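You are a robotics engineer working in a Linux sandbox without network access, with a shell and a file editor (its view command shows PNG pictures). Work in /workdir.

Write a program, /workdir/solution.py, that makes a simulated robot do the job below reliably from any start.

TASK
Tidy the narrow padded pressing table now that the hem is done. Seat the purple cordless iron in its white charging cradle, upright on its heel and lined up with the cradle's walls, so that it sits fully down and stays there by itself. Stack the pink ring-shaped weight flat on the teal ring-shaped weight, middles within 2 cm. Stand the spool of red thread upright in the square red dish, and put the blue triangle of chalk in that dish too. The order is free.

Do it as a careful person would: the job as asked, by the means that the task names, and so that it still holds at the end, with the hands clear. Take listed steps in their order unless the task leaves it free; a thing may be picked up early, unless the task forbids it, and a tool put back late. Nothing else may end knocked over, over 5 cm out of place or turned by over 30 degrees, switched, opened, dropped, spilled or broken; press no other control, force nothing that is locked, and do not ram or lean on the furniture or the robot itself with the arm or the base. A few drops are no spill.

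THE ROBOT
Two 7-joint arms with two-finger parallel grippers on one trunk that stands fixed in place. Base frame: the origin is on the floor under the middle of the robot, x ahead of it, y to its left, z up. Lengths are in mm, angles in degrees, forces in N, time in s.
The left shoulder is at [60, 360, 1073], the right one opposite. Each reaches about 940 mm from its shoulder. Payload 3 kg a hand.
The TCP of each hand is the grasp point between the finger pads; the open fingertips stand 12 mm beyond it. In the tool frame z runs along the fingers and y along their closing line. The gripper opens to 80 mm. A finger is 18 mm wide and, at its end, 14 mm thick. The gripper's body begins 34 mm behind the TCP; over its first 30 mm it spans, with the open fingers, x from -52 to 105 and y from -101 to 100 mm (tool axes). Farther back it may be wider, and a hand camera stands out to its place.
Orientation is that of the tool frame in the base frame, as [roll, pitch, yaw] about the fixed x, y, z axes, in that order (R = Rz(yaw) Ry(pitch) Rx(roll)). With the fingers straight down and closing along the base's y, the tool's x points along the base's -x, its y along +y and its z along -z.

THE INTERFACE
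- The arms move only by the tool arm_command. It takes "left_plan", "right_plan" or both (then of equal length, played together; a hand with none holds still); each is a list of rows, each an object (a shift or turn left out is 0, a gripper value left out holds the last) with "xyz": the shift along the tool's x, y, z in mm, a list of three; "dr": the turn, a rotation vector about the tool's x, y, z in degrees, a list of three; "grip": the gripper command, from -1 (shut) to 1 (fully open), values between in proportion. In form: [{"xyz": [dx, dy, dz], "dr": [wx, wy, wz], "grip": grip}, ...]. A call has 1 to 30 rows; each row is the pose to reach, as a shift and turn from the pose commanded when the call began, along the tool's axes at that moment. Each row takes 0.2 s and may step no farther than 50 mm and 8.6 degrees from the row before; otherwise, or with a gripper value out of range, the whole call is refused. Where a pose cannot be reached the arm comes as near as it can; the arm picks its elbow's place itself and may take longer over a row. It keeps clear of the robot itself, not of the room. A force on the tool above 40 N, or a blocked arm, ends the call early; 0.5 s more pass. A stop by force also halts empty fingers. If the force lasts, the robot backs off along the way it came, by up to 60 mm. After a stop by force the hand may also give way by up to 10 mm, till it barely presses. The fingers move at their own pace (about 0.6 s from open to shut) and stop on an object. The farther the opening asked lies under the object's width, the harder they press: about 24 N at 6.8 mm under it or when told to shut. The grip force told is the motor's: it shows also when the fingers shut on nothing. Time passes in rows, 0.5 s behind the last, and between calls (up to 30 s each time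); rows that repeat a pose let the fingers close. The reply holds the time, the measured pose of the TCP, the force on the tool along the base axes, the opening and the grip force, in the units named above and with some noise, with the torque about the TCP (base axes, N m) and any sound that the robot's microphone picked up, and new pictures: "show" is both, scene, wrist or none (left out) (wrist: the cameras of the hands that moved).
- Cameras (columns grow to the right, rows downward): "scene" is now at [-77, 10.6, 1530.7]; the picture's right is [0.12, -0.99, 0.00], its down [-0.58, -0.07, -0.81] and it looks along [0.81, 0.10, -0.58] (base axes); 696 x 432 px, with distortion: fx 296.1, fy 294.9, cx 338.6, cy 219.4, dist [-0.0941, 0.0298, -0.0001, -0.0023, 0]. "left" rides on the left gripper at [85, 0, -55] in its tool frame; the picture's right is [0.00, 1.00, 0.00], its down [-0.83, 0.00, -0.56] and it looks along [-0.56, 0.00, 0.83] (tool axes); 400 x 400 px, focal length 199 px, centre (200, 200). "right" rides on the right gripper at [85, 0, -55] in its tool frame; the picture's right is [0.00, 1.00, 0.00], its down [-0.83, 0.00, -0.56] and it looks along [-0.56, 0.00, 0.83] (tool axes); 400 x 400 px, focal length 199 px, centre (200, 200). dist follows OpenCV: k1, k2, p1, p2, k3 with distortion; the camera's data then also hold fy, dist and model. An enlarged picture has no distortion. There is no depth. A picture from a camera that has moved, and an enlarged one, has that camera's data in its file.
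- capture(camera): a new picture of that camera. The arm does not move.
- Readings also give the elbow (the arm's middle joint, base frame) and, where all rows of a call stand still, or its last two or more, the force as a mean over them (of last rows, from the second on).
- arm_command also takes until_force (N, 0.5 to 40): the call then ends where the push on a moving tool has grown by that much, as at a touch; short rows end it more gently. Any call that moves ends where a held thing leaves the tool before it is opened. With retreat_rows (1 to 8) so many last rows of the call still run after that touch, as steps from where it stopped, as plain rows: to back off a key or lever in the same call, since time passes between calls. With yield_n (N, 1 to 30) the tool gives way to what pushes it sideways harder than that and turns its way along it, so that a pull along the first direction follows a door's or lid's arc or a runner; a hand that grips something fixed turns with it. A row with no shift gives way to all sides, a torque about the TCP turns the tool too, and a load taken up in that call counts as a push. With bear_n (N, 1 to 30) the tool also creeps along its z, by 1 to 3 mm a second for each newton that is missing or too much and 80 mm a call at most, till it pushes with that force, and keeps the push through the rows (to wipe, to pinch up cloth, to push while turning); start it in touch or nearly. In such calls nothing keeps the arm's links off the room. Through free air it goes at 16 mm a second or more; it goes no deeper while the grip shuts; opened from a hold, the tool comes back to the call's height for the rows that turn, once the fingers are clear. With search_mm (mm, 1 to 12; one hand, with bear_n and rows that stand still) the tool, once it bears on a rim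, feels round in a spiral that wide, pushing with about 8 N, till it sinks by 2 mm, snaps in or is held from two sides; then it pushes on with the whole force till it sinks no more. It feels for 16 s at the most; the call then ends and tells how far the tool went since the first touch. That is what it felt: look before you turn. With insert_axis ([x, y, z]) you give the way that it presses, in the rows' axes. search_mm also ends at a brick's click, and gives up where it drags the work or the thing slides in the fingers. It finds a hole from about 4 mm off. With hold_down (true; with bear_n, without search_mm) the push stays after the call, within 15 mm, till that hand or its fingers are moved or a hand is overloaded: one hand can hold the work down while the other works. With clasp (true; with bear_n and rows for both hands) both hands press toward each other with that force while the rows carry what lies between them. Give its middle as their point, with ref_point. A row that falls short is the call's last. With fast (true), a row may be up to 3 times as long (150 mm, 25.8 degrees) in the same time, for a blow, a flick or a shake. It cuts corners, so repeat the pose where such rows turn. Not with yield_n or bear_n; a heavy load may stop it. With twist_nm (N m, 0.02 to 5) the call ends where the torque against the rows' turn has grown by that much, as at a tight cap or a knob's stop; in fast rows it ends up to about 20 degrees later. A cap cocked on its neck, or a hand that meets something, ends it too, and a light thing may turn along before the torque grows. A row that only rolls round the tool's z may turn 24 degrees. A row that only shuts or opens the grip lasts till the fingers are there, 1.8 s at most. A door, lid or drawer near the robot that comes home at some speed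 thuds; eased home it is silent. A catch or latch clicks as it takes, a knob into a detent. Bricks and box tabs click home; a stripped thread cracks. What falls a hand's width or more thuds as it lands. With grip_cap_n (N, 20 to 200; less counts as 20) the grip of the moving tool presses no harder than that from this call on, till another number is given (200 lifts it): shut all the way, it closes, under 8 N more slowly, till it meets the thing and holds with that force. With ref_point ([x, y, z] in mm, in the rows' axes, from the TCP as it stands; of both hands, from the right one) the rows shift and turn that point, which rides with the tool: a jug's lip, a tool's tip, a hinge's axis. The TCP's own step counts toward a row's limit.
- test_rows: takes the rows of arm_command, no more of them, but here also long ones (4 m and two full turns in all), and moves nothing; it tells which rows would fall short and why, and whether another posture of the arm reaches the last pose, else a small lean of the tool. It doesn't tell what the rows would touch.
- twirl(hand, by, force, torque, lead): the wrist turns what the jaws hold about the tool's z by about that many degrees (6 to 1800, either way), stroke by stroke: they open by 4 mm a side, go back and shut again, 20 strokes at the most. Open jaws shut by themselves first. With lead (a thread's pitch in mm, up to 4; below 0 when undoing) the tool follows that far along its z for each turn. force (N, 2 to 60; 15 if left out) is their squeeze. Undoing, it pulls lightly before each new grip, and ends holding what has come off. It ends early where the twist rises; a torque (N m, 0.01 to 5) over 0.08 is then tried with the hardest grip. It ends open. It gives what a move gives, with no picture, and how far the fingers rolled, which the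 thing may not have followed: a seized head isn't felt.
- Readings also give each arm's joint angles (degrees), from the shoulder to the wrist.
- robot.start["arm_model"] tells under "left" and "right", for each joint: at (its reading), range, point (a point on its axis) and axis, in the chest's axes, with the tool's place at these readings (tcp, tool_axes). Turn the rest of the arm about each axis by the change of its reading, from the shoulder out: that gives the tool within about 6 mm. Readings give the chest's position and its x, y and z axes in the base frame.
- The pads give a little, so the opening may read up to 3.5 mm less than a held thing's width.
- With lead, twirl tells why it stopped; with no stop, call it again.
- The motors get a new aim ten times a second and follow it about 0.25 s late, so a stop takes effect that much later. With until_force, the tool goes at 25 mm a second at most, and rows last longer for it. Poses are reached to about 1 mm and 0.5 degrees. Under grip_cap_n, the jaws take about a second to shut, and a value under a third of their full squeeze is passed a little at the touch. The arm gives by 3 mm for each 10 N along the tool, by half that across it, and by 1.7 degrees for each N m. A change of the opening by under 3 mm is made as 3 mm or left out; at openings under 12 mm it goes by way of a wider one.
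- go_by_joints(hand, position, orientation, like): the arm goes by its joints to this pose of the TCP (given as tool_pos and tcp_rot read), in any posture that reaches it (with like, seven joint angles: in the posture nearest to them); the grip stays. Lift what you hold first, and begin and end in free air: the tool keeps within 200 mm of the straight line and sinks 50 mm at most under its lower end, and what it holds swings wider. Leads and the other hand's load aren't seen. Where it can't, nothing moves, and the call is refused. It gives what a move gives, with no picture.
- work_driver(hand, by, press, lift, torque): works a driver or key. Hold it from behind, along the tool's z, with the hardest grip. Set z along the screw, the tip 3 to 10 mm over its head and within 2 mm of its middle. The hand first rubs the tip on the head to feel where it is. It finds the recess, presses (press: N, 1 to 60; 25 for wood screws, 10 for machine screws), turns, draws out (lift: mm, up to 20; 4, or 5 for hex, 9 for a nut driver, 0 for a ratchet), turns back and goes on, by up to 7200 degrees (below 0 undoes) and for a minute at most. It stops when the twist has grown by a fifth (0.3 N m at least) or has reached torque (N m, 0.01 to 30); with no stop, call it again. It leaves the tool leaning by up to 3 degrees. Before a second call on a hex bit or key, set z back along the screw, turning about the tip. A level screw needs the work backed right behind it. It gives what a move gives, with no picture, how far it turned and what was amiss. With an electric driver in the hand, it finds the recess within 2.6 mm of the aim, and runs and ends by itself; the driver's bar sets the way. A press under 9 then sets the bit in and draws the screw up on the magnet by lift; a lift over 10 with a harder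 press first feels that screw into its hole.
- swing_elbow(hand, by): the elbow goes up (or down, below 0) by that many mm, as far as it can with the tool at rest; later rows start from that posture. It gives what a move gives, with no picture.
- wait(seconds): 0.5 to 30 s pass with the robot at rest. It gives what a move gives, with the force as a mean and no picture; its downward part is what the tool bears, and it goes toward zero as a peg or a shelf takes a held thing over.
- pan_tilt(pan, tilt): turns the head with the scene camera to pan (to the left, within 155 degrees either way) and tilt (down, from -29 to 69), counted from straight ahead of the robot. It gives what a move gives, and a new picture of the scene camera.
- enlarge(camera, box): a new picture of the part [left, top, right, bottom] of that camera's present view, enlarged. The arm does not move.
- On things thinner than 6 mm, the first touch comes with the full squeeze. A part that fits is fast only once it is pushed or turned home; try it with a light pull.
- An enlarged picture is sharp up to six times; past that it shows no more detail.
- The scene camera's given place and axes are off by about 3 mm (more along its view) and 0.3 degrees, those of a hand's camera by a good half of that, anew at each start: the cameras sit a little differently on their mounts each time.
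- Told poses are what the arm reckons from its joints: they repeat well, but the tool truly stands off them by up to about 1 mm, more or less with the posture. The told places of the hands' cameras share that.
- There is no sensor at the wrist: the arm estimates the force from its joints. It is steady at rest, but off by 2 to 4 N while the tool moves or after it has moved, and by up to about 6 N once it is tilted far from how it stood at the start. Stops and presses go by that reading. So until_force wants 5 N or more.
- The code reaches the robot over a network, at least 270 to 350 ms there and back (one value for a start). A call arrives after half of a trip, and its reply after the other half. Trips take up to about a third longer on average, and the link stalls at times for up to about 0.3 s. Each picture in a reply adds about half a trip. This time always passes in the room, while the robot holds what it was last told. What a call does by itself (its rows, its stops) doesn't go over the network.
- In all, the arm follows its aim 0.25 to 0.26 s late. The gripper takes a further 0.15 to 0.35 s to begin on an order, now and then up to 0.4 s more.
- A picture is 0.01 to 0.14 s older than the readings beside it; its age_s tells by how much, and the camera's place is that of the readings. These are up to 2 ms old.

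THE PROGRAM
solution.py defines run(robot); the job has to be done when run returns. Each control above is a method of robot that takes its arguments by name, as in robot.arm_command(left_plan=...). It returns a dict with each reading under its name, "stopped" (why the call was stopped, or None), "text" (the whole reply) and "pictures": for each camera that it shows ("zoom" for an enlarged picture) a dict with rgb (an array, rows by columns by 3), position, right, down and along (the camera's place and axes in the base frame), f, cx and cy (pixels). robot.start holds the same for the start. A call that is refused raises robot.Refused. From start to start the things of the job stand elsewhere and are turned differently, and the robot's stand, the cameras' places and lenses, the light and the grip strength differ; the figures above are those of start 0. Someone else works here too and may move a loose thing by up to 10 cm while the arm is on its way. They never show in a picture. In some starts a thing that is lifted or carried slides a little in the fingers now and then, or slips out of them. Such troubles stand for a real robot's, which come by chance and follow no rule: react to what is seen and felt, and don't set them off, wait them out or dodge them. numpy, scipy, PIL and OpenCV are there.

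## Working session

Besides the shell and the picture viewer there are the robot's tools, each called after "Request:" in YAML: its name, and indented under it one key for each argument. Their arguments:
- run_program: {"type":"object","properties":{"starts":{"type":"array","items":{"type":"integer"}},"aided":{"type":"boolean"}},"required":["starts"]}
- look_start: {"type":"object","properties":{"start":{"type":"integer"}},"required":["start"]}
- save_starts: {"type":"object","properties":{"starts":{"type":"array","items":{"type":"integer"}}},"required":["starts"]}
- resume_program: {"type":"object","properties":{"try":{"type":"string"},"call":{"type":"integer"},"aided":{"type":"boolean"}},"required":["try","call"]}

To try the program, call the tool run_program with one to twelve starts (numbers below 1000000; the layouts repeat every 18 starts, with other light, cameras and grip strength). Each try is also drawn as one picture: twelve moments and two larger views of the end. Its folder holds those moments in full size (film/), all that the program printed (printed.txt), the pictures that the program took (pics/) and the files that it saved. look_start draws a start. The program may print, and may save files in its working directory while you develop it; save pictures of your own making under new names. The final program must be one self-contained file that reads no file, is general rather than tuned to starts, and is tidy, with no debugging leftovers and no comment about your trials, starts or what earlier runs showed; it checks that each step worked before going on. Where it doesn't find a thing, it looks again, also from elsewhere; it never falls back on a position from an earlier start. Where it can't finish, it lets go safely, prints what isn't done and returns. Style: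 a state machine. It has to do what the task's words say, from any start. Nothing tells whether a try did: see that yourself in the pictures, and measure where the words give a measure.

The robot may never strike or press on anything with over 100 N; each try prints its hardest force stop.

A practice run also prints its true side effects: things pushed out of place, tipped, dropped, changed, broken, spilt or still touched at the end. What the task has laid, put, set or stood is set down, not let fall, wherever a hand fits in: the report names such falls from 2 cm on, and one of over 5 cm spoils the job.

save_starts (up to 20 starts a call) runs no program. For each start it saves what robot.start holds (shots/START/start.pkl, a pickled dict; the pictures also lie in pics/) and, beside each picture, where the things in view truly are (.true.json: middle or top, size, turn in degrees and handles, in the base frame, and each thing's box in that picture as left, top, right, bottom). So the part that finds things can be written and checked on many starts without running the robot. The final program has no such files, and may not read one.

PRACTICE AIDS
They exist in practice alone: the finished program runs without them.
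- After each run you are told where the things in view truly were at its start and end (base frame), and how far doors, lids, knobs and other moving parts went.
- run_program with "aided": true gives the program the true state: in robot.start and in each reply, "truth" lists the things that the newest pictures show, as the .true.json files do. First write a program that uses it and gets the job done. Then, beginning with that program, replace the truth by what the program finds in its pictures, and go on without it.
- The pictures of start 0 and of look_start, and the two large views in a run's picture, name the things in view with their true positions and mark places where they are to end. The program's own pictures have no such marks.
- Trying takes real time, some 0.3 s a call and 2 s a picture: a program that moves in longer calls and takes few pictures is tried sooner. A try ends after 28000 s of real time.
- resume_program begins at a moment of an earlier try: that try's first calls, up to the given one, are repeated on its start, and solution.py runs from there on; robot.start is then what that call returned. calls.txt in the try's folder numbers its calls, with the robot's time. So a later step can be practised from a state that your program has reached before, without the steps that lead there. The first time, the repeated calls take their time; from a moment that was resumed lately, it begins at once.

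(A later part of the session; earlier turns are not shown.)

Request:
run_program:
  starts: [52,63,64,65,66,67]
  aided: true

```text
start 52: the program ran to its end; ended at 277 s after 138 calls; force stops 0; side effects: none; picture: runs/027_start52/film.png
truly, at the start (base frame, mm): cordless iron middle [570.0, -3.0, 1022.0], turned -86.0 degrees; iron charging base top [762.0, 114.0, 927.0], turned -86.0 degrees; pattern weight middle [468.0, 132.0, 904.0], turned -14.0 degrees; pattern weight middle [580.0, 117.0, 904.0], turned -21.0 degrees; thread spool middle [483.0, 11.0, 923.0], turned -86.0 degrees; red sorting dish middle [326.0, 43.0, 909.0], turned -86.0 degrees; tailors chalk middle [316.0, 125.0, 901.0], turned -14.0 degrees; cordless iron heat dial middle [571.0, -18.0, 982.0], turned to 0.0 degrees (shut 0.0, open 180.0); thimble middle [303.0, -59.0, 909.0], turned -86.0 degrees; iron charging base middle [762.0, 114.0, 919.0], turned -86.0 degrees
truly, at the end (base frame, mm): cordless iron middle [761.0, 111.0, 1052.0], turned -87.0 degrees; iron charging base top [762.0, 114.0, 927.0], turned -86.0 degrees; pattern weight middle [580.0, 117.0, 918.0], turned -40.0 degrees; pattern weight middle [580.0, 117.0, 904.0], turned -21.0 degrees; thread spool middle [341.0, 62.0, 927.0], turned -77.0 degrees; red sorting dish middle [326.0, 43.0, 909.0], turned -86.0 degrees; tailors chalk middle [317.0, 36.0, 905.0], turned -114.0 degrees; door magnet middle [818.0, -335.0, 1240.0], turned -86.0 degrees
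truly, parts that move: cordless iron heat dial turns from 0 (shut) to 180 (open) degrees: 0 at the start, 0 to 0 on the way, 0 at the end; left leaf's pull-out prop slides from 0 (shut) to 160 (open) mm: 0 at the start, 0 to 0 on the way, 0 at the end; right leaf's pull-out prop slides from 0 (shut) to 160 (open) mm: 0 at the start, 0 to 0 on the way, 0 at the end; left table leaf turns from 0 (shut) to 90 (open) degrees: -0 at the start, -0 to -0 on the way, -0 at the end; treadle top right drawer slides from 0 (shut) to 240 (open) mm: 0 at the start, 0 to 0 on the way, 0 at the end; right table leaf turns from 0 (shut) to 90 (open) degrees: -0 at the start, -0 to -0 on the way, -0 at the end
[0] 
  FAKE cradle [  9. -48.   0.]
[39] si ap9 rea gr20 ca ca ca ca lo30 rel wi in
  FAKE dish [-76.   7.   0.]
  ## in hand chalk [-4.  0.  1.] tilt 1 w 37 carry 57
  ## in hand chalk [-8.  1.  3.] tilt 3 w 37 carry 59
  ## in hand chalk [-7.  0.  4.] tilt 1 w 37 carry 61
  ## in hand chalk [-8.  0.  3.] tilt 0 w 37 lower 64
[67] ap43 rea gr51 ca ca ca ca ca lo61 rel wi in
  stop 80 carry stopped in row 3 (right hand): the held thing left the tool; the comma
carry: the spool is not in the fingers (opening 0 mm)
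[83] ap69 rea gr77 ca rec wi in
[107] ap85 rea gr93 ca ca ca ca lo101 rel wi in
  FAKE teal ring [19. 19.  0.]
  ## moved pink ring [468.0, 132.0, 904.0] -14.0 -> [432.0, 47.0, 904.0] -10.0 tilt 0 in reach
[136] ap109 rea ap115 rea gr122 ca ca ca ca lo130 rel wi in
All done.
spool tilt 0 calls 138 time 275.9 cpu 39

start 63: the program ran to its end; ended at 235 s after 113 calls; force stops 0; side effects: none; picture: runs/027_start63/film.png
truly, at the start (base frame, mm): cordless iron middle [605.0, -37.0, 1022.0], turned -86.0 degrees; iron charging base top [797.0, 81.0, 927.0], turned -86.0 degrees; pattern weight middle [484.0, 48.0, 904.0], turned 58.0 degrees; pattern weight middle [653.0, 75.0, 904.0], turned -101.0 degrees; thread spool middle [420.0, -88.0, 923.0], turned 169.0 degrees; red sorting dish middle [361.0, 7.0, 909.0], turned -86.0 degrees; tailors chalk middle [392.0, 138.0, 901.0], turned 97.0 degrees; cordless iron heat dial middle [606.0, -52.0, 982.0], turned to 0.0 degrees (shut 0.0, open 180.0); iron charging base middle [797.0, 81.0, 919.0], turned -86.0 degrees; thimble middle [339.0, -95.0, 909.0], turned -86.0 degrees
truly, at the end (base frame, mm): cordless iron middle [796.0, 76.0, 1052.0], turned -86.0 degrees; iron charging base top [797.0, 81.0, 927.0], turned -86.0 degrees; pattern weight middle [653.0, 75.0, 918.0], turned 78.0 degrees; pattern weight middle [653.0, 75.0, 904.0], turned -101.0 degrees; thread spool middle [377.0, 25.0, 927.0], turned 175.0 degrees; red sorting dish middle [361.0, 7.0, 909.0], turned -86.0 degrees; tailors chalk middle [345.0, 0.0, 905.0], turned 124.0 degrees; door magnet middle [855.0, -368.0, 1240.0], turned -86.0 degrees; thimble middle [339.0, -95.0, 909.0], turned -86.0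 degrees
truly, parts that move: cordless iron heat dial turns from 0 (shut) to 180 (open) degrees: 0 at the start, 0 to 0 on the way, 0 at the end; left leaf's pull-out prop slides from 0 (shut) to 160 (open) mm: 0 at the start, 0 to 0 on the way, 0 at the end; right leaf's pull-out prop slides from 0 (shut) to 160 (open) mm: 0 at the start, 0 to 0 on the way, 0 at the end; left table leaf turns from 0 (shut) to 90 (open) degrees: -0 at the start, -0 to -0 on the way, -0 at the end; treadle top right drawer slides from 0 (shut) to 240 (open) mm: 0 at the start, 0 to 0 on the way, 0 at the end; right table leaf turns from 0 (shut) to 90 (open) degrees: -0 at the start, -0 to -0 on the way, -0 at the end
[0] 
  FAKE cradle [43. 44.  0.]
[39] si ap9 rea gr20 ca ca ca ca lo30 rel wi in
  FAKE dish [ -4. -53.   0.]
  !! wrong dish [40 -4  0  9] reach 49
  !! wrong dish [35 -4  0  1] carry 55
[65] ap43 rea gr51 ca ca ca ca lo59 rel wi in
[87] ap67 rea gr75 ca ca ca lo81 rel wi in
  FAKE teal ring [-46. -18.   0.]
[111] ap89 rea gr97 ca ca ca ca lo105 rel wi in
All done.
spool tilt 0 calls 113 time 234.7 cpu 34

start 64: the program ran to its end; ended at 223 s after 110 calls; force stops 0; side effects: none; picture: runs/027_start64/film.png
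truly, at the start (base frame, mm): cordless iron middle [588.0, -18.0, 1022.0], turned -85.0 degrees; iron charging base top [779.0, 102.0, 927.0], turned -85.0 degrees; pattern weight middle [457.0, 115.0, 904.0], turned -85.0 degrees; pattern weight middle [548.0, 94.0, 904.0], turned 166.0 degrees; thread spool middle [462.0, 30.0, 923.0], turned -33.0 degrees; red sorting dish middle [344.0, 26.0, 909.0], turned -85.0 degrees; tailors chalk middle [354.0, 148.0, 901.0], turned 23.0 degrees; cordless iron heat dial middle [589.0, -32.0, 982.0], turned to 0.0 degrees (shut 0.0, open 180.0); thimble middle [322.0, -77.0, 909.0], turned -85.0 degrees; iron charging base middle [779.0, 102.0, 919.0], turned -85.0 degrees
truly, at the end (base frame, mm): cordless iron middle [780.0, 97.0, 1052.0], turned -86.0 degrees; iron charging base top [779.0, 102.0, 927.0], turned -85.0 degrees; pattern weight middle [549.0, 93.0, 918.0], turned -85.0 degrees; pattern weight middle [548.0, 94.0, 904.0], turned 166.0 degrees; thread spool middle [359.0, 46.0, 927.0], turned -29.0 degrees; red sorting dish middle [343.0, 25.0, 909.0], turned -85.0 degrees; tailors chalk middle [331.0, 25.0, 905.0], turned 4.0 degrees; door magnet middle [839.0, -347.0, 1240.0], turned -85.0 degrees
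truly, parts that move: cordless iron heat dial turns from 0 (shut) to 180 (open) degrees: 0 at the start, 0 to 0 on the way, 0 at the end; right leaf's pull-out prop slides from 0 (shut) to 160 (open) mm: 0 at the start, 0 to 0 on the way, 0 at the end; left table leaf turns from 0 (shut) to 90 (open) degrees: -0 at the start, -0 to -0 on the way, -0 at the end; treadle top right drawer slides from 0 (shut) to 240 (open) mm: 0 at the start, 0 to 0 on the way, 0 at the end; right table leaf turns from 0 (shut) to 90 (open) degrees: -0 at the start, -0 to -0 on the way, -0 at the end
[0] 
  FAKE cradle [-94.  17.   0.]
[39] si ap9 rea gr20 ca ca ca ca lo30 rel wi in
  FAKE dish [47. -3.  0.]
[65] ap43 rea gr51 ca ca ca ca lo59 rel wi in
[87] ap67 rea gr75 ca ca ca lo81 rel wi in
  FAKE teal ring [90.  4.  0.]
[108] ap89 rea gr96 ca ca ca lo102 rel wi in
All done.
spool tilt 0 calls 110 time 222.7 cpu 33

start 65: the program ran to its end; ended at 233 s after 124 calls; force stops 0; side effects: none; picture: runs/027_start65/film.png
truly, at the start (base frame, mm): cordless iron middle [545.0, -9.0, 1022.0], turned -83.0 degrees; iron charging base top [732.0, 117.0, 927.0], turned -83.0 degrees; pattern weight middle [436.0, 73.0, 904.0], turned -174.0 degrees; pattern weight middle [547.0, 162.0, 904.0], turned -55.0 degrees; thread spool middle [448.0, -51.0, 923.0], turned 160.0 degrees; red sorting dish middle [343.0, 41.0, 909.0], turned -173.0 degrees; tailors chalk middle [352.0, 149.0, 901.0], turned -19.0 degrees; door magnet middle [807.0, -330.0, 1240.0], turned -83.0 degrees; cordless iron heat dial middle [547.0, -24.0, 982.0], turned to 0.0 degrees (shut 0.0, open 180.0); iron charging base middle [732.0, 117.0, 919.0], turned -83.0 degrees
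truly, at the end (base frame, mm): cordless iron middle [730.0, 115.0, 1052.0], turned -84.0 degrees; iron charging base top [732.0, 117.0, 927.0], turned -83.0 degrees; pattern weight middle [546.0, 163.0, 918.0], turned 141.0 degrees; pattern weight middle [547.0, 162.0, 904.0], turned -55.0 degrees; thread spool middle [361.0, 58.0, 927.0], turned 158.0 degrees; red sorting dish middle [344.0, 41.0, 909.0], turned -173.0 degrees; tailors chalk middle [333.0, 38.0, 905.0], turned 7.0 degrees; door magnet middle [807.0, -330.0, 1240.0], turned -83.0 degrees
truly, parts that move: cordless iron heat dial turns from 0 (shut) to 180 (open) degrees: 0 at the start, 0 to 0 on the way, 0 at the end; right leaf's pull-out prop slides from 0 (shut) to 160 (open) mm: 0 at the start, 0 to 0 on the way, 0 at the end; left leaf's pull-out prop slides from 0 (shut) to 160 (open) mm: 0 at the start, 0 to 0 on the way, 0 at the end; left table leaf turns from 0 (shut) to 90 (open) degrees: -0 at the start, -0 to -0 on the way, -0 at the end; treadle top right drawer slides from 0 (shut) to 240 (open) mm: 0 at the start, 0 to 0 on the way, 0 at the end
[0] 
  FAKE cradle [-41.  39.   0.]
  ## in hand iron [-5.  2. -1.] tilt 6 w 56 carry 26
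  ## in hand iron [-5.  2. -1.] tilt 7 w 56 carry 27
  !! hold iron [-1 -3  2] tilt 2/7 carry 27
  ## in hand iron [-4.  2. -1.] tilt 7 w 56 carry 29
  ## in hand iron [-4.  3. -1.] tilt 3 w 56 carry 35
  ## in hand iron [-4.  1. -1.] tilt 5 w 55 carry 38
  ## in hand iron [-3.  0. -1.] tilt 1 w 54 lower 42
  stop 45 withdraw stopped in row 6 (right hand): the force on the tool changed by as muc
withdraw: stopped in row 6 (right hand): the force on the tool changed by as much as was asked; the commanded pose now lies on the row's line, as far along as the tool got
[51] si ap9 rea gr20 ca ca ca ca ca ca lo39 rel wi rec wi in
  FAKE dish [-19.  39.   0.]
[75] ap55 rea gr63 ca ca ca lo69 rel wi in
[99] ap77 rea gr85 ca ca ca ca lo93 rel wi in
  FAKE teal ring [-2. 49.  0.]
  ## in hand pink ring [-0.  0.  3.] tilt 0 w 64 carry 114
  ## in hand pink ring [-1. -0.  3.] tilt 0 w 64 carry 116
  ## in hand pink ring [-0.  0.  3.] tilt 0 w 64 lower 119
[122] ap101 rea gr108 ca ca ca ca lo116 rel wi in
All done.
spool tilt 0 calls 124 time 232.4 cpu 36

start 66: the program ran to its end; ended at 265 s after 137 calls; force stops 0; side effects: none; picture: runs/027_start66/film.png
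truly, at the start (base frame, mm): cordless iron middle [550.0, -78.0, 1022.0], turned -94.0 degrees; iron charging base top [758.0, 10.0, 927.0], turned -94.0 degrees; pattern weight middle [429.0, 84.0, 904.0], turned -179.0 degrees; pattern weight middle [529.0, 33.0, 904.0], turned 19.0 degrees; thread spool middle [472.0, -44.0, 923.0], turned 73.0 degrees; red sorting dish middle [316.0, 3.0, 909.0], turned -94.0 degrees; tailors chalk middle [426.0, 7.0, 901.0], turned 84.0 degrees; cordless iron heat dial middle [549.0, -93.0, 982.0], turned to 0.0 degrees (shut 0.0, open 180.0); iron charging base middle [758.0, 10.0, 919.0], turned -94.0 degrees; thimble middle [278.0, -95.0, 909.0], turned -94.0 degrees
truly, at the end (base frame, mm): cordless iron middle [756.0, 7.0, 1052.0], turned -95.0 degrees; iron charging base top [758.0, 10.0, 927.0], turned -94.0 degrees; pattern weight middle [529.0, 31.0, 918.0], turned 170.0 degrees; pattern weight middle [529.0, 33.0, 904.0], turned 19.0 degrees; thread spool middle [337.0, 18.0, 927.0], turned 67.0 degrees; red sorting dish middle [316.0, 2.0, 909.0], turned -94.0 degrees; tailors chalk middle [305.0, 3.0, 905.0], turned -4.0 degrees; door magnet middle [747.0, -442.0, 1240.0], turned -94.0 degrees
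truly, parts that move: cordless iron heat dial turns from 0 (shut) to 180 (open) degrees: 0 at the start, 0 to 0 on the way, 0 at the end; left leaf's pull-out prop slides from 0 (shut) to 160 (open) mm: 0 at the start, 0 to 0 on the way, 0 at the end; right leaf's pull-out prop slides from 0 (shut) to 160 (open) mm: 0 at the start, 0 to 0 on the way, 0 at the end; right table leaf turns from 0 (shut) to 90 (open) degrees: -0 at the start, -0 to -0 on the way, -0 at the end; left table leaf turns from 0 (shut) to 90 (open) degrees: -0 at the start, -0 to -0 on the way, -0 at the end; treadle top right drawer slides from 0 (shut) to 240 (open) mm: 0 at the start, 0 to 0 on the way, 0 at the end
[0] 
  FAKE cradle [73. 14.  0.]
[39] si ap9 rea gr20 ca ca ca ca lo30 rel wi in
  FAKE dish [-91. -24.   0.]
  !! wrong dish [-2 57  0  7] carry 59
[69] ap43 rea gr51 ca ca ca ca ca ca lo63 rel wi in
[92] ap71 rea gr78 ca ca ca ca lo86 rel wi in
  FAKE teal ring [-38. -15.   0.]
[114] ap94 rea gr102 ca ca ca lo108 rel wi in
  unseen pink ring reach 123
  ## in hand pink ring [0. 0. 0.] tilt 21 w 63 grip 125
  ## in hand pink ring [ 1. -1. -0.] tilt 21 w 63 carry 127
[135] ap116 rea gr123 ca ca ca lo129 rel wi in
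All done.
spool tilt 0 calls 137 time 264.0 cpu 37

start 67: the program ran to its end; ended at 252 s after 133 calls; force stops 0; side effects: none; picture: runs/027_start67/film.png
truly, at the start (base frame, mm): cordless iron middle [565.0, -133.0, 1022.0], turned -94.0 degrees; iron charging base top [772.0, -43.0, 927.0], turned -94.0 degrees; pattern weight middle [477.0, 28.0, 904.0], turned -87.0 degrees; pattern weight middle [612.0, 27.0, 904.0], turned 170.0 degrees; thread spool middle [464.0, -132.0, 923.0], turned -28.0 degrees; red sorting dish middle [330.0, -55.0, 909.0], turned -94.0 degrees; tailors chalk middle [489.0, -55.0, 901.0], turned -86.0 degrees; door magnet middle [766.0, -496.0, 1240.0], turned -94.0 degrees; cordless iron heat dial middle [564.0, -148.0, 982.0], turned to 0.0 degrees (shut 0.0, open 180.0); iron charging base middle [772.0, -43.0, 919.0], turned -94.0 degrees
truly, at the end (base frame, mm): cordless iron middle [771.0, -47.0, 1052.0], turned -96.0 degrees; iron charging base top [771.0, -43.0, 927.0], turned -94.0 degrees; pattern weight middle [612.0, 27.0, 918.0], turned -86.0 degrees; pattern weight middle [612.0, 27.0, 904.0], turned 170.0 degrees; thread spool middle [314.0, -36.0, 927.0], turned -32.0 degrees; red sorting dish middle [331.0, -56.0, 909.0], turned -94.0 degrees; tailors chalk middle [343.0, -63.0, 905.0], turned -124.0 degrees; thimble middle [294.0, -153.0, 909.0], turned -94.0 degrees
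truly, parts that move: cordless iron heat dial turns from 0 (shut) to 180 (open) degrees: 0 at the start, 0 to 0 on the way, 0 at the end; left leaf's pull-out prop slides from 0 (shut) to 160 (open) mm: 0 at the start, 0 to 0 on the way, 0 at the end; right leaf's pull-out prop slides from 0 (shut) to 160 (open) mm: 0 at the start, 0 to 0 on the way, 0 at the end; left table leaf turns from 0 (shut) to 90 (open) degrees: -0 at the start, -0 to -0 on the way, -0 at the end; right table leaf turns from 0 (shut) to 90 (open) degrees: -0 at the start, -0 to -0 on the way, -0 at the end; treadle top right drawer slides from 0 (shut) to 240 (open) mm: 0 at the start, 0 to 0 on the way, 0 at the end
[0] 
  FAKE cradle [-77. -36.   0.]
  ## in hand iron [-4.  2. -0.] tilt 6 w 56 carry 26
  ## in hand iron [-4.  2. -1.] tilt 3 w 56 carry 32
  ## in hand iron [-5.  3. -0.] tilt 1 w 56 carry 35
  ## in hand iron [-4.  2. -1.] tilt 2 w 56 lower 39
  ## in hand iron [-5.  2. -1.] tilt 1 w 56 lower 42
  ## in hand iron [-4.  2. -1.] tilt 0 w 56 lower 46
  stop 49 withdraw stopped in row 5 (right hand): the force on the tool changed by as muc
withdraw: stopped in row 5 (right hand): the force on the tool changed by as much as was asked; the commanded pose now lies on the row's line, as far along as the tool got
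[55] si ap9 rea gr20 ca ca ca ca ca lo36 ca lo43 rel wi rec wi in
  FAKE dish [24. 11.  0.]
[83] ap59 ap62 rea gr69 ca ca ca ca lo77 rel wi in
[107] ap85 rea gr93 ca ca ca ca lo101 rel wi in
  FAKE teal ring [57. -4.  0.]
[131] ap109 rea gr117 ca ca ca ca lo125 rel wi in
All done.
spool tilt 0 calls 133 time 251.6 cpu 39
```

```bash
cd /workdir/dev; wc -l src/*.py; cat build.sh; cat ed.py; cat wrap.py
```

```text
  260 src/a_geom.py
  197 src/b_see.py
  121 src/c_arm.py
  196 src/d_plan.py
  383 src/e_job.py
 1157 total
#!/bin/bash
# build.sh truth|spy|final
cd /workdir
cat dev/src/[a-z]_*.py > dev/main.py
cp dev/main.py solution.py
if [ "$1" != final ]; then
cat dev/wrap.py >> solution.py
[ "$1" = truth ] && echo "USE_TRUTH=True" >> solution.py || echo "USE_TRUTH=False" >> solution.py
echo "STATES='survey sight_cradle approach reach grip carry lower release withdraw inspect recover finish'.split()" >> solution.py
fi
python3 -c "import ast;ast.parse(open('/workdir/solution.py').read())" && wc -l solution.py
def sub(f,a,b):
    s=open(f).read(); assert s.count(a)==1,(f,a,s.count(a)); open(f,'w').write(s.replace(a,b))
A,B,C,D,E=['/workdir/dev/src/%s.py'%n for n in('a_geom','b_see','c_arm','d_plan','e_job')]
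W='/workdir/dev/wrap.py'


# ================= dev wrapper
import hashlib, json, time as _time
DROP={}; FAKE=(); SEED=0; ONLY=()
_NAMES={'cordless iron':'iron','iron charging base':'cradle','red sorting dish':'dish','tailors chalk':'chalk','thread spool':'spool'}
class _Spy:
    def __init__(s,robot):
        s._r=robot; s.start=robot.start; s.Refused=robot.Refused; s.T={}; s.raw={}; s.log=[]; s.job=None; s.state=''; s.n=0; s.t=0; s.inview=set(); s.upd(robot.start)
    def upd(s,r):
        s.t=r.get('time',s.t)
        if 'truth' in r and r.get('pictures'):
            ws=[t for t in r['truth'] if t['name']=='pattern weight']; s.inview=set()
            for t in r['truth']:
                n=_NAMES.get(t['name'])
                if t['name']=='pattern weight':
                    if len(ws)==2: n=['pink ring','teal ring'][ws.index(t)]
                    elif 'teal ring' in s.T and 'pink ring' in s.T:
                        n=min(['pink ring','teal ring'],key=lambda k:norm(s.T[k][:3,3]+[0,0,7]-t['centre']))
                        j=s.job
                        if j and j.step and j.step.thing=='pink ring' and norm(s.T['teal ring'][:3,3]+[0,0,7]-t['centre'])>3 and j.held is not None and t['centre'][2]>906: n='pink ring'
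                    else: n='pink ring'
                if n is None: continue
                s.inview.add(n)
                if n=='cradle': P=placed(*t.get('top',t.get('centre'))[:2],897,t['yaw'])
                else:
                    P=placed(*t['centre'][:2],t['centre'][2]-{'iron':125,'dish':12,'chalk':4,'spool':26}.get(n,7),t['yaw'])
                    if n=='chalk': P=P@turn(Z*180*(t['tilt']>90))@shift([0,-3.7,0])
                    t=dict(t,tilt=min(t['tilt'],180-t['tilt']),tilt0=t['tilt'])
                j=s.job; held=j is not None and j.held is not None and j.step.thing==n
                if n in s.T and not held and not (j and j.step and j.step.thing==n and s.state in('release','inspect')) and (norm(P[:3,3]-s.T[n][:3,3])>3 or abs(t.get('tilt',0)-s.raw[n].get('tilt',0))>3):
                    print('  ## moved',n,s.raw[n].get('centre'),s.raw[n]['yaw'],'->',t.get('centre'),t['yaw'],'tilt',t.get('tilt'),'in',s.state)
                s.T[n]=P; s.raw[n]=t
                if held:
                    c=moved(inverse(j.arm.tool),t['centre'])
                    if s.state=='grip' or s.c0 is None: s.c0=c
                    if norm(c-s.c0)>2.5 or t['tilt']>(1 if n=='iron' else 99 if n=='spool' else 7): s.say('  ## in hand %s %s tilt %d w %.0f'%(n,np.round(c-s.c0),t['tilt'],j.arm.width))
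        for cam,p in (r.get('pictures') or {}).items():
            j=s.job
            e={'md5':hashlib.md5(np.ascontiguousarray(p['rgb']).tobytes()).hexdigest(),'cam':cam,'state':s.state,'call':s.n,'t':s.t,
               'T':{k:v.tolist() for k,v in s.T.items()},'raw':dict(s.raw),'inview':list(s.inview)}
            if j and j.step:
                e.update(arms={a.side:[a.tool.tolist(),a.width] for a in j.arms},thing=j.step.thing,side=j.arm.side,tool=j.arm.tool.tolist(),width=j.arm.width,held=None if j.held is None else j.held.tolist(),known={k:v.tolist() for k,v in j.known.items()})
            s.log.append(e)
    c0=None; said=''; F=[]
    def say(s,x):
        if x!=s.said: print(x,s.state,s.n)
        s.said=x
    def __getattr__(s,k):
        f=getattr(s._r,k)
        def g(**kw):
            s.n+=1; r=f(**kw); s.upd(r)
            if 'right_force' in r and s.job and s.job.arm: d=s.job.arm.side; s.F.append([s.n,s.state,k]+[r[d+x] for x in('_tool_pos','_tcp_rot','_force','_wrist_torque','_gripper_width','_finger_force')]+[r.get('stopped')])
            if r.get('stopped') and s.state not in('lower',): print('  stop',s.n,s.state,r['stopped'][:70])
            if 'sound' in r.get('text','').lower() or 'heard' in r.get('text','').lower(): print('  snd',s.n,s.state,[l for l in r['text'].split('\n') if 'sound' in l.lower() or 'heard' in l.lower()])
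            return r
        return g
def _err(n,P,T):
    d=inverse(T)@P; per=SHAPES[n].period
    if not per: h=Z*SHAPES[n].top/2; return np.r_[moved(P,h)-moved(T,h),0]
    return np.r_[d[:3,3],wrapped(yaw_of(d),per)]
def run(robot):
    spy=_Spy(robot); job=Job(spy); spy.job=job; trail=[]
    def traced(name):
        f=getattr(job,name)
        def g():
            spy.state=name; trail.append(name[:3 if name[0]=='r' else 2]+(str(spy.n) if name in('approach','grip','lower') else ''))
            if name=='survey': print('[%d]'%spy.n,' '.join(trail[:-1])); trail.clear()
            return f()
        g.__name__=name; setattr(job,name,g)
    for name in STATES: traced(name)
    note=job.table.note
    def spynote(view,wanted=(),ignored=()):
        before=dict(job.known); seen=note(view,wanted,ignored)
        for n,P in job.known.items():
            if P is not before.get(n) and n in spy.T:
                e=_err(n,P,spy.T[n]); far=norm(view.eye-P[:3,3])>600 and view.eye[2]>1450
                if norm(e[:3])>(15 if far else 7 if n in wanted else 10) or abs(e[3])>8: print('  !! wrong',n,np.round(e).astype(int),spy.state,spy.n)
        for n in wanted:
            if n not in seen and not(n=='teal ring' and spy.state=='inspect'): print('  unseen',n,spy.state,spy.n)
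        return seen
    job.table.note=spynote
    tr=job.travel
    def spytravel(arm,goal):
        n=spy.n; tr(arm,goal)
        if spy.n-n>2: print('  over the top',spy.state,n)
    job.travel=spytravel
    mh=job.measure_hold
    def spyhold():
        old=job.held; view=mh(); n=job.step.thing; P=job.arm.tool@job.held; h={'iron':125,'chalk':4,'spool':26}.get(n,7)
        e=job.arm.tool[:3,:3].T@(moved(P,[0,0,h])-spy.T[n][:3,3]-[0,0,h]); tilt=np.degrees(np.arccos(min(1,P[2,2])))
        if norm(e)>4.5 or abs(tilt-spy.raw[n]['tilt'])>(2 if n=='iron' else 6): spy.say('  !! hold %s %s tilt %.0f/%d'%(n,np.round(e).astype(int),tilt,spy.raw[n]['tilt']))
        return view
    job.measure_hold=spyhold
    if DROP:
        rng=np.random.default_rng(int(abs(robot.start['left_tool_pos'][0]*10+robot.start['pictures']['scene']['f']*100))+SEED); todo=dict(DROP); lower=job.lower
        def hacked():
            n=job.step.thing
            if n not in todo: return lower()
            d=rng.uniform(*todo.pop(n)); B=job.known[job.step.base]; u=(inverse(B)@job.origin)[:3,3]*(1,1,0)
            u=u/(norm(u) if n=='pink ring' else np.abs(u).max())*d; P=job.arm.tool@job.held
            v=moved(B,u)-P[:3,3]; v[2]=max(0,TABLE+(34 if n=='pink ring' else 44)-P[2,3]); job.arm.move(shift(v)@job.arm.tool); job.arm.grip(80); spy.state='inspect'; job.arm.view()
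            print('  DROP',n,'%.0f'%d,spy.raw[n]['centre'],spy.raw[n]['yaw'],'tilt',spy.raw[n]['tilt0'],'call',spy.n); job.check_hold()
        job.lower=hacked
    if FAKE:
        rng2=np.random.default_rng(int(robot.start['pictures']['scene']['f']*100)+SEED); fake=set(FAKE); reach=job.reach
        def faked():
            n=job.step.base
            if n in fake:
                fake.discard(n); a=rng2.uniform(0,7); d=np.array([np.cos(a),np.sin(a)*0.6,0])*rng2.uniform(30,100); print('  FAKE',n,d.round())
                job.known[n]=shift(d)@job.known[n]
                if n=='cradle': job.watcher.move(shift(d)@job.watcher.tool)
            return reach()
        job.reach=faked
    if ONLY: job.steps[:]=[s for s in job.steps if s.thing in ONLY]
    try: job.run()
    finally:
        json.dump(spy.log,open('log.json','w')); open('forces.txt','w').write('\n'.join(' '.join(map(str,x)) for x in spy.F))
        print('spool tilt',spy.raw.get('spool',{}).get('tilt0'),'calls',spy.n,'time',spy.t,'cpu %.0f'%_time.process_time())
```

```bash
cd /workdir/dev; cat src/e_job.py
```

```text
# ------------------------------------------------------------------ the job

ATTEMPTS = 7   # for each step


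class Job:
    """A state machine: each state is a method that returns the next state."""

    def __init__(self, robot):
        self.robot = robot
        readings = dict(robot.start)
        self.arms = [Arm(robot, side, readings) for side in ('right', 'left')]
        self.steps = steps()
        self.table = Table(self.steps)
        self.known = self.table.known
        self.overview = None       # what the head sees when it is turned to the table
        self.step = None
        self.arm = None            # the arm that does the step
        self.watcher = None        # the arm whose camera watches it
        self.watch_error = 0.0     # by which that camera misjudges places when it watches from the side
        self.grasp = None          # the tool's planned pose in the thing's frame
        self.held = None           # the held thing's pose in the tool frame
        self.openings = []         # of the fingers since they shut on it
        self.origin = None         # where it was picked up
        self.goal = None           # where it is to be set down
        self.putting_back = False
        self.patience = 0          # moves and corrections left for this attempt
        self.troubles = 0          # met in this attempt

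    def run(self):
        state = self.survey
        while state:
            try:
                state = state()
            except (Trouble, self.robot.Refused) as trouble:
                print(f'{state.__name__}: {trouble}')
                self.troubles += 1
                state = self.recover if self.troubles < 6 else self.finish

    def spend(self, reason, amount=1):
        self.patience -= amount
        if self.patience < 0:
            raise Trouble(reason)

    # -------------------------------------------------------------- moving empty hands

    def travel(self, arm, goal):
        """Goes straight to a pose, or else over the top of what stands in the way."""
        points = hand_points(arm.width)[::2]
        ends = np.vstack([moved(pose, points) for pose in (arm.tool, goal)])
        if clearance(swept(points, arm.tool, goal), self.known) < min(5, clearance(ends, self.known) - 1):
            arm.move(at_height(arm.tool, HIGH))
            arm.move(at_height(goal, HIGH))
        arm.move(goal)

    def park(self):
        """Takes both hands out of the way."""
        for arm in self.arms:
            if arm.posture == 'level':
                arm.move(shift(X * min(0, (arm.home - arm.tool)[0, 3])) @ at_height(arm.tool, HIGH))
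                arm.swing(arm.home, 'down')
            elif norm((arm.home - arm.tool)[:3, 3]) > 10:
                self.travel(arm, arm.home)

    # -------------------------------------------------------------- looking

    def scene_view(self, zone):
        points = [corners(zone)] + [moved(pose, Z * SHAPES[name].top) for name, pose in self.known.items()
                                    if zone[0][0] < pose[0, 3] < zone[0][1]]
        return View(zoomed(self.robot, 'scene', self.overview, np.vstack(points)))

    def views(self, name):
        """Views in which a thing may show, from the handiest on."""
        (x0, x1), (y0, y1) = ZONE
        zones = [around(self.known[name], 130)] if name in self.known else []
        zones += [((x, x + 420), (y0 + 60, y1 - 60)) for x in (x1 - 420, x0)]
        for zone in zones:
            yield self.scene_view(zone)
        for arm in self.arms[::-1]:
            for zone in zones:
                x, y = np.mean(zone, 1)
                arm.move(placed(np.clip(x - 40, 400, 600), y + 60 * arm.sign, 1235) @ DOWN)
                yield arm.view(corners(zone))
            self.park()

    def seek(self, name):
        """Looks for a thing from ever new places; returns all that was seen on the way."""
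        seen = set()
        for view in self.views(name):
            seen |= self.table.note(view)
            if name in seen or name in self.table.note(view, [name]):
                seen.add(name)
                break
        else:
            self.known.pop(name, None)
        self.park()
        return seen

    def work_view(self):
        """The watcher's view of the work."""
        if self.watcher is self.arm:
            return self.arm.view()
        iron = self.known['iron'] if self.held is None else self.arm.tool @ self.held
        outline = moved(iron, SHAPES['iron'].points * (1, 1.6, 1.1) - Z * 15)
        view = self.watcher.view(np.vstack([outline, corners(around(self.known['cradle'], 80))]), self.watch_error)
        view.screens.append((self.arm.tool, hand_solids(self.arm.width)))
        return view

    def check_hold(self):
        low, high = self.step.widths
        self.openings.append(self.arm.width)
        if not max(low, self.openings[0] - 5.5) <= self.arm.width <= high:
            if self.held is not None:
                last = self.arm.tool @ self.held
                self.table.put(self.step.thing, placed(*last[:2, 3], TABLE, yaw_of(last)), 50)
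            self.held = None
            raise Trouble(f'the {self.step.thing} is not in the fingers (opening {self.arm.width:.0f} mm)')

    def refit_hold(self, view, shifts, axis):
        """Fits the held thing anew, free to slide along some of the tool's axes and to turn about one."""
        tool, shape = self.arm.tool, SHAPES[self.step.thing]
        screens = self.table.screens(self.step.thing)
        twists = [(way, 0 * way) for way in shifts] + [(np.cross(np.radians(axis), self.held[:3, 3]), axis)]
        freedom, last = (np.array(twists) @ tool[:3, :3].T).reshape(-1, 6), tool @ self.held
        matches = [view.fit(shape, [tool @ turn(axis * angle) @ self.held], screens, freedom) for angle in (0, -8, 8)]
        match = max(matches, key=lambda match: match.score - 0.005 * norm((match.pose - last)[:3, 3]))
        if match.score >= max(SURE - 0.1, view.judge(shape, last, screens).score + 0.03):
            self.held = inverse(tool) @ match.pose

    def measure_hold(self):
        """Follows the held thing where it has slid or swung between the pads. Returns the view of the work."""
        self.check_hold()
        if self.watcher is not self.arm and np.ptp(self.openings) > 0.5:
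            self.refit_hold(self.arm.view(), [X], Z)   # a lean that spreads the fingers shows only along them
        view = self.work_view()
        self.refit_hold(view, [X, Z], Y)
        return view

    def watch(self, wanted=()):
        """Checks the hold, and plans the goal anew from what is seen of the held thing and its base."""
        view = self.measure_hold()
        view.screens.append((self.arm.tool @ self.held, SHAPES[self.step.thing].solids))
        self.table.note(view, wanted, [self.step.thing])
        self.plan_goal()

    # -------------------------------------------------------------- choosing poses

    def awkwardness(self, tool):
        """Grows as the wrist turns from the favoured heading or the arm stretches; infinite beyond their range."""
        if self.step.thing == 'iron':
            return abs(heading(tool[:3, 2])) / 10 if tool[0, 2] > 0 else np.inf
        yaw = heading(-tool[:3, 0])
        if not -110 < yaw - heading((tool - self.arm.shoulder)[:3, 3]) < 140:
            return np.inf
        favoured = (-50, 0, 0, 50)[self.step.attempts % 4]   # later attempts come from other sides
        return abs(yaw - favoured) / 25 + max(0.0, apart(self.arm.shoulder, backed(tool, 210)) - 670)

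    def rating(self, tool, opening, without=()):
        """The room that the hand has in a pose, less the effort of getting there; -inf where it does not fit."""
        effort = self.awkwardness(tool) + 0.03 * norm(rotvec(inverse(self.arm.tool) @ tool))
        room = clearance(moved(tool, hand_points(opening)), self.known, without) if effort < np.inf else 0
        return min(room, 14) - effort if room > 0.5 else -np.inf

    def plan_grasp(self):
        """Chooses among the deepest grasps that fit. Returns the tool's pose for it."""
        step, pose = self.step, self.known[self.step.thing]
        self.grasp = best(grasps(step.thing, pose),
                          lambda grasp: self.rating(pose @ grasp, step.opening, [step.thing]) - 7 * (pose @ grasp)[2, 3])
        return pose @ self.grasp

    def plan_goal(self):
        def rating(goal):
            tool = goal @ inverse(self.held)
            return self.rating(tool, self.arm.width + 7) if is_near(self.arm.tool, tool, np.inf, 120) else -np.inf

        if self.putting_back:
            self.goal = self.origin
        elif abs(self.held[1, 2]) > 0.7:   # a spool held by its ends is laid on a cleared place, to be taken aslant
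            places = [pose @ turn(Z * yaw) @ LYING for pose in self.table.firsts.values() for yaw in range(0, 360, 20)]
            self.goal = best(places, lambda goal: rating(goal) + 3 * self.rating(goal @ SLANT, self.step.opening))
        else:
            self.goal = best(goals(self.step, self.known), rating)

    def hover_height(self, start, end):
        """The least height of the tool at which hand and load pass over all that lies on their way."""
        points = np.vstack([hand_points(self.arm.width)[::2], moved(self.held, SHAPES[self.step.thing].points)])
        for height in np.arange(max(start[2, 3], end[2, 3] + 20), end[2, 3] + 130, 5):
            path = swept(points, at_height(start, height), at_height(end, height))
            if clearance(path[path[:, 2] < TABLE + 75], self.known) > 14 and clearance(path, self.known) > 0:
                return height
        raise Trouble('the way is blocked')

    # -------------------------------------------------------------- states

    def survey(self):
        """Looks the table over with the hands out of the way, and takes up the first step that is not done."""
        self.park()
        self.overview = self.overview or View(self.robot.pan_tilt(pan=0, tilt=45)['pictures']['scene'])
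        seen = self.table.note(self.scene_view(ZONE))
        for step in self.steps:
            if step.attempts >= ATTEMPTS:
                continue
            for name in (step.thing, step.base):
                if name not in seen and not (step.thing in seen and is_done(step, self.known)):
                    seen |= self.seek(name)
            if is_done(step, self.known):
                continue
            if step.thing in seen and step.base in seen:
                return self.begin(step)
            print(f'survey: cannot see the {step.base if step.thing in seen else step.thing}')
            step.attempts += 3
        return self.finish

    def begin(self, step):
        step.attempts += 1
        self.step, self.patience, self.troubles, self.putting_back = step, 24, 0, False
        if step.thing == 'iron':
            self.arm, self.watcher = self.arms
            return self.sight_cradle
        places = [self.known[step.thing], self.known[step.base]]
        strains = {arm: max(abs(apart(arm.shoulder, place) - 520) for place in places) for arm in self.arms}
        handier, other = sorted(strains, key=strains.get)
        self.arm = self.watcher = other if 3 <= step.attempts <= 5 and strains[other] < 240 else handier
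        return self.approach

    def sight_cradle(self):
        """The iron will fill the view of the hand that holds it, so the other hand watches from the side.

        Both measure the cradle first, each across its own line of sight."""
        arm, watcher = self.arm, self.watcher
        x, y = self.known['cradle'][:2, 3]
        watcher.move(placed(x - 70, y + 225, TABLE + 245, -90) @ turn(Y * -48) @ DOWN)
        start = backed(self.plan_grasp(), 150)
        beside = (inverse(start) @ self.known['cradle'])[1, 3]
        arm.swing(shift(Z * 120) @ start, 'level')
        arm.move(shift(Z * 50) @ start @ shift((0, beside, 30)))
        sights = [self.known['cradle']]   # the head's, then those of the hands that make it out
        for hand in (arm, watcher):
            if 'cradle' in self.table.note(hand.view(corners(around(sights[-1], 110))), ['cradle']):
                sights.append(self.known['cradle'])
        if len(sights) < 2 or abs(sights[-1][1, 3] - sights[-2][1, 3]) > 10 or apart(*sights[-2:]) > 22:
            raise Trouble('no two cameras agree on where the cradle is')
        self.watch_error = Y * (sights[-1][1, 3] - sights[1][1, 3])
        self.known['cradle'] = shift(-self.watch_error) @ sights[-1]
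        return self.approach

    def approach(self):
        """Brings the open hand before the thing and looks whether it is where it was."""
        step = self.step
        tool = self.plan_grasp()
        self.travel(self.arm, backed(tool, step.stops[0]))
        rating = self.rating(tool, step.opening, [step.thing])
        if abs(self.arm.width - step.opening) > 2:
            self.arm.grip(step.opening)
        if step.thing not in self.table.note(self.arm.view(), [step.thing]):
            raise Trouble(f'the hand does not see the {step.thing}')
        if is_done(step, self.known):
            return self.survey
        aim = self.known[step.thing] @ self.grasp
        if is_near(tool, aim, 15, 15) and self.rating(aim, step.opening, [step.thing]) > rating - 3:
            return self.reach
        self.spend(f'the {step.thing} does not keep its place', 2)
        return self.approach

    def reach(self):
        """Closes in stop by stop; backs out if the thing has moved or the hand meets something."""
        step, arm = self.step, self.arm
        arm.move(backed(self.known[step.thing] @ self.grasp, step.stops[0]))
        for distance in step.stops[1:]:
            tool = self.known[step.thing] @ self.grasp
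            blocked = arm.feel(backed(tool, distance), 4)
            if self.watcher is arm:   # closing on nothing does no harm, so the thing need not show between the fingers
                self.table.note(arm.view(), [step.thing])
            else:
                blocked |= not any(step.thing in self.table.note(look()) for look in (self.work_view, arm.view))
            if blocked or not is_near(tool, self.known[step.thing] @ self.grasp, 5, 10):
                arm.move(backed(arm.tool, step.stops[0] - distance), 25)
                self.spend(f'the hand cannot get round the {step.thing}', 3)
                return self.approach
        return self.grip

    def grip(self):
        step, arm = self.step, self.arm
        if step.thing == 'iron':
            arm.grip(LOOSE)
            arm.move(self.known['iron'] @ self.grasp @ HOOK, 5)
        arm.grip(0)
        self.openings = []
        self.check_hold()
        self.origin = self.known.pop(step.thing)
        self.held = inverse(arm.tool) @ self.origin
        if step.thing != 'iron':   # the fingers push a light thing to their middle
            self.held[1, 3] = inverse(self.grasp)[1, 3]
        self.watch()
        return self.carry

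    def carry(self):
        """Lifts the thing and takes it to above its goal, one short leg at a time."""
        arm = self.arm
        start, end = arm.tool, self.goal @ inverse(self.held)
        height = self.hover_height(start, end)
        lifted, above = at_height(start, height), at_height(end, height)
        if is_near(start, above, 3, 4):
            return self.lower
        self.spend(f'the {self.step.thing} does not get to its place')
        leg = lifted if height > start[2, 3] + 3 else between(start, above, 130 / max(130, apart(start, above)))
        try:
            arm.move(leg, 25)
        finally:
            self.check_hold()
        self.watch()
        return self.carry

    def lower(self):
        """Sets the thing down by touch and makes sure that it has come to rest where it should."""
        arm = self.arm
        end = self.goal @ inverse(self.held)
        above = at_height(end, arm.tool[2, 3])
        arm.move(above, 10)
        touched = arm.feel(shift(-Z * 8) @ end, 1.5)
        self.measure_hold()
        if touched and abs((arm.tool @ self.held - self.goal)[2, 3]) < 7:
            return self.release
        self.step.misses += 1
        arm.move(above, 15)
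        self.spend(f'the {self.step.thing} does not go down in its place', 3)
        self.watch([self.step.base])
        return self.carry

    def release(self):
        """Opens the fingers no wider than there is room."""
        step, arm = self.step, self.arm
        self.table.put(step.thing, shift((arm.tool @ self.held - self.goal)[:3, 3] * (1, 1, 0)) @ self.goal, 4)
        self.held = None
        arm.grip(min(arm.width + step.slack, step.opening))
        return self.withdraw

    def withdraw(self):
        """Draws the hand clear of the thing: straight up, or out of the iron's loop the way it went in."""
        step, arm = self.step, self.arm
        if arm.posture == 'down':
            arm.move(shift(Z * max(0, TABLE + 125 - arm.tool[2, 3])) @ arm.tool, 20)
        elif apart(arm.tool, self.known['iron']) < 90:
            entry = backed(self.known['iron'] @ self.grasp, 3)
            if arm.tool[2, 3] > entry[2, 3] + 12 and apart(arm.tool, entry) < 20:
                arm.creep(entry)
            arm.grip(step.opening)
            arm.creep(backed(entry, 50))
            arm.move(backed(entry, step.stops[0]), 20)
        return self.inspect

    def inspect(self):
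        """Measures from close by how the thing has come to rest."""
        step, view = self.step, self.arm.view()
        self.table.note(view, [step.thing, step.base])
        if step.thing == 'iron':
            self.table.note_lean(view, 'iron')
        return self.survey

    def recover(self):
        """Puts back what the hand holds, or else sets it down where it is; an empty hand looks before it leaves."""
        arm = self.arm
        if arm is None:
            return self.survey
        if self.held is None:
            self.table.note(arm.view())
            return self.withdraw
        self.check_hold()
        if not self.putting_back:
            self.putting_back, self.patience = True, 12
            self.watch()
            return self.carry
        arm.feel(shift(Z * (TABLE - 5 - (arm.tool @ self.held)[2, 3])) @ arm.tool, 2)
        self.goal = arm.tool @ self.held
        return self.release

    def finish(self):
        undone = [step.words for step in self.steps if not is_done(step, self.known)]
        print('Not done: ' + '; '.join(undone) if undone else 'All done.')


def run(robot):
    Job(robot).run()
```

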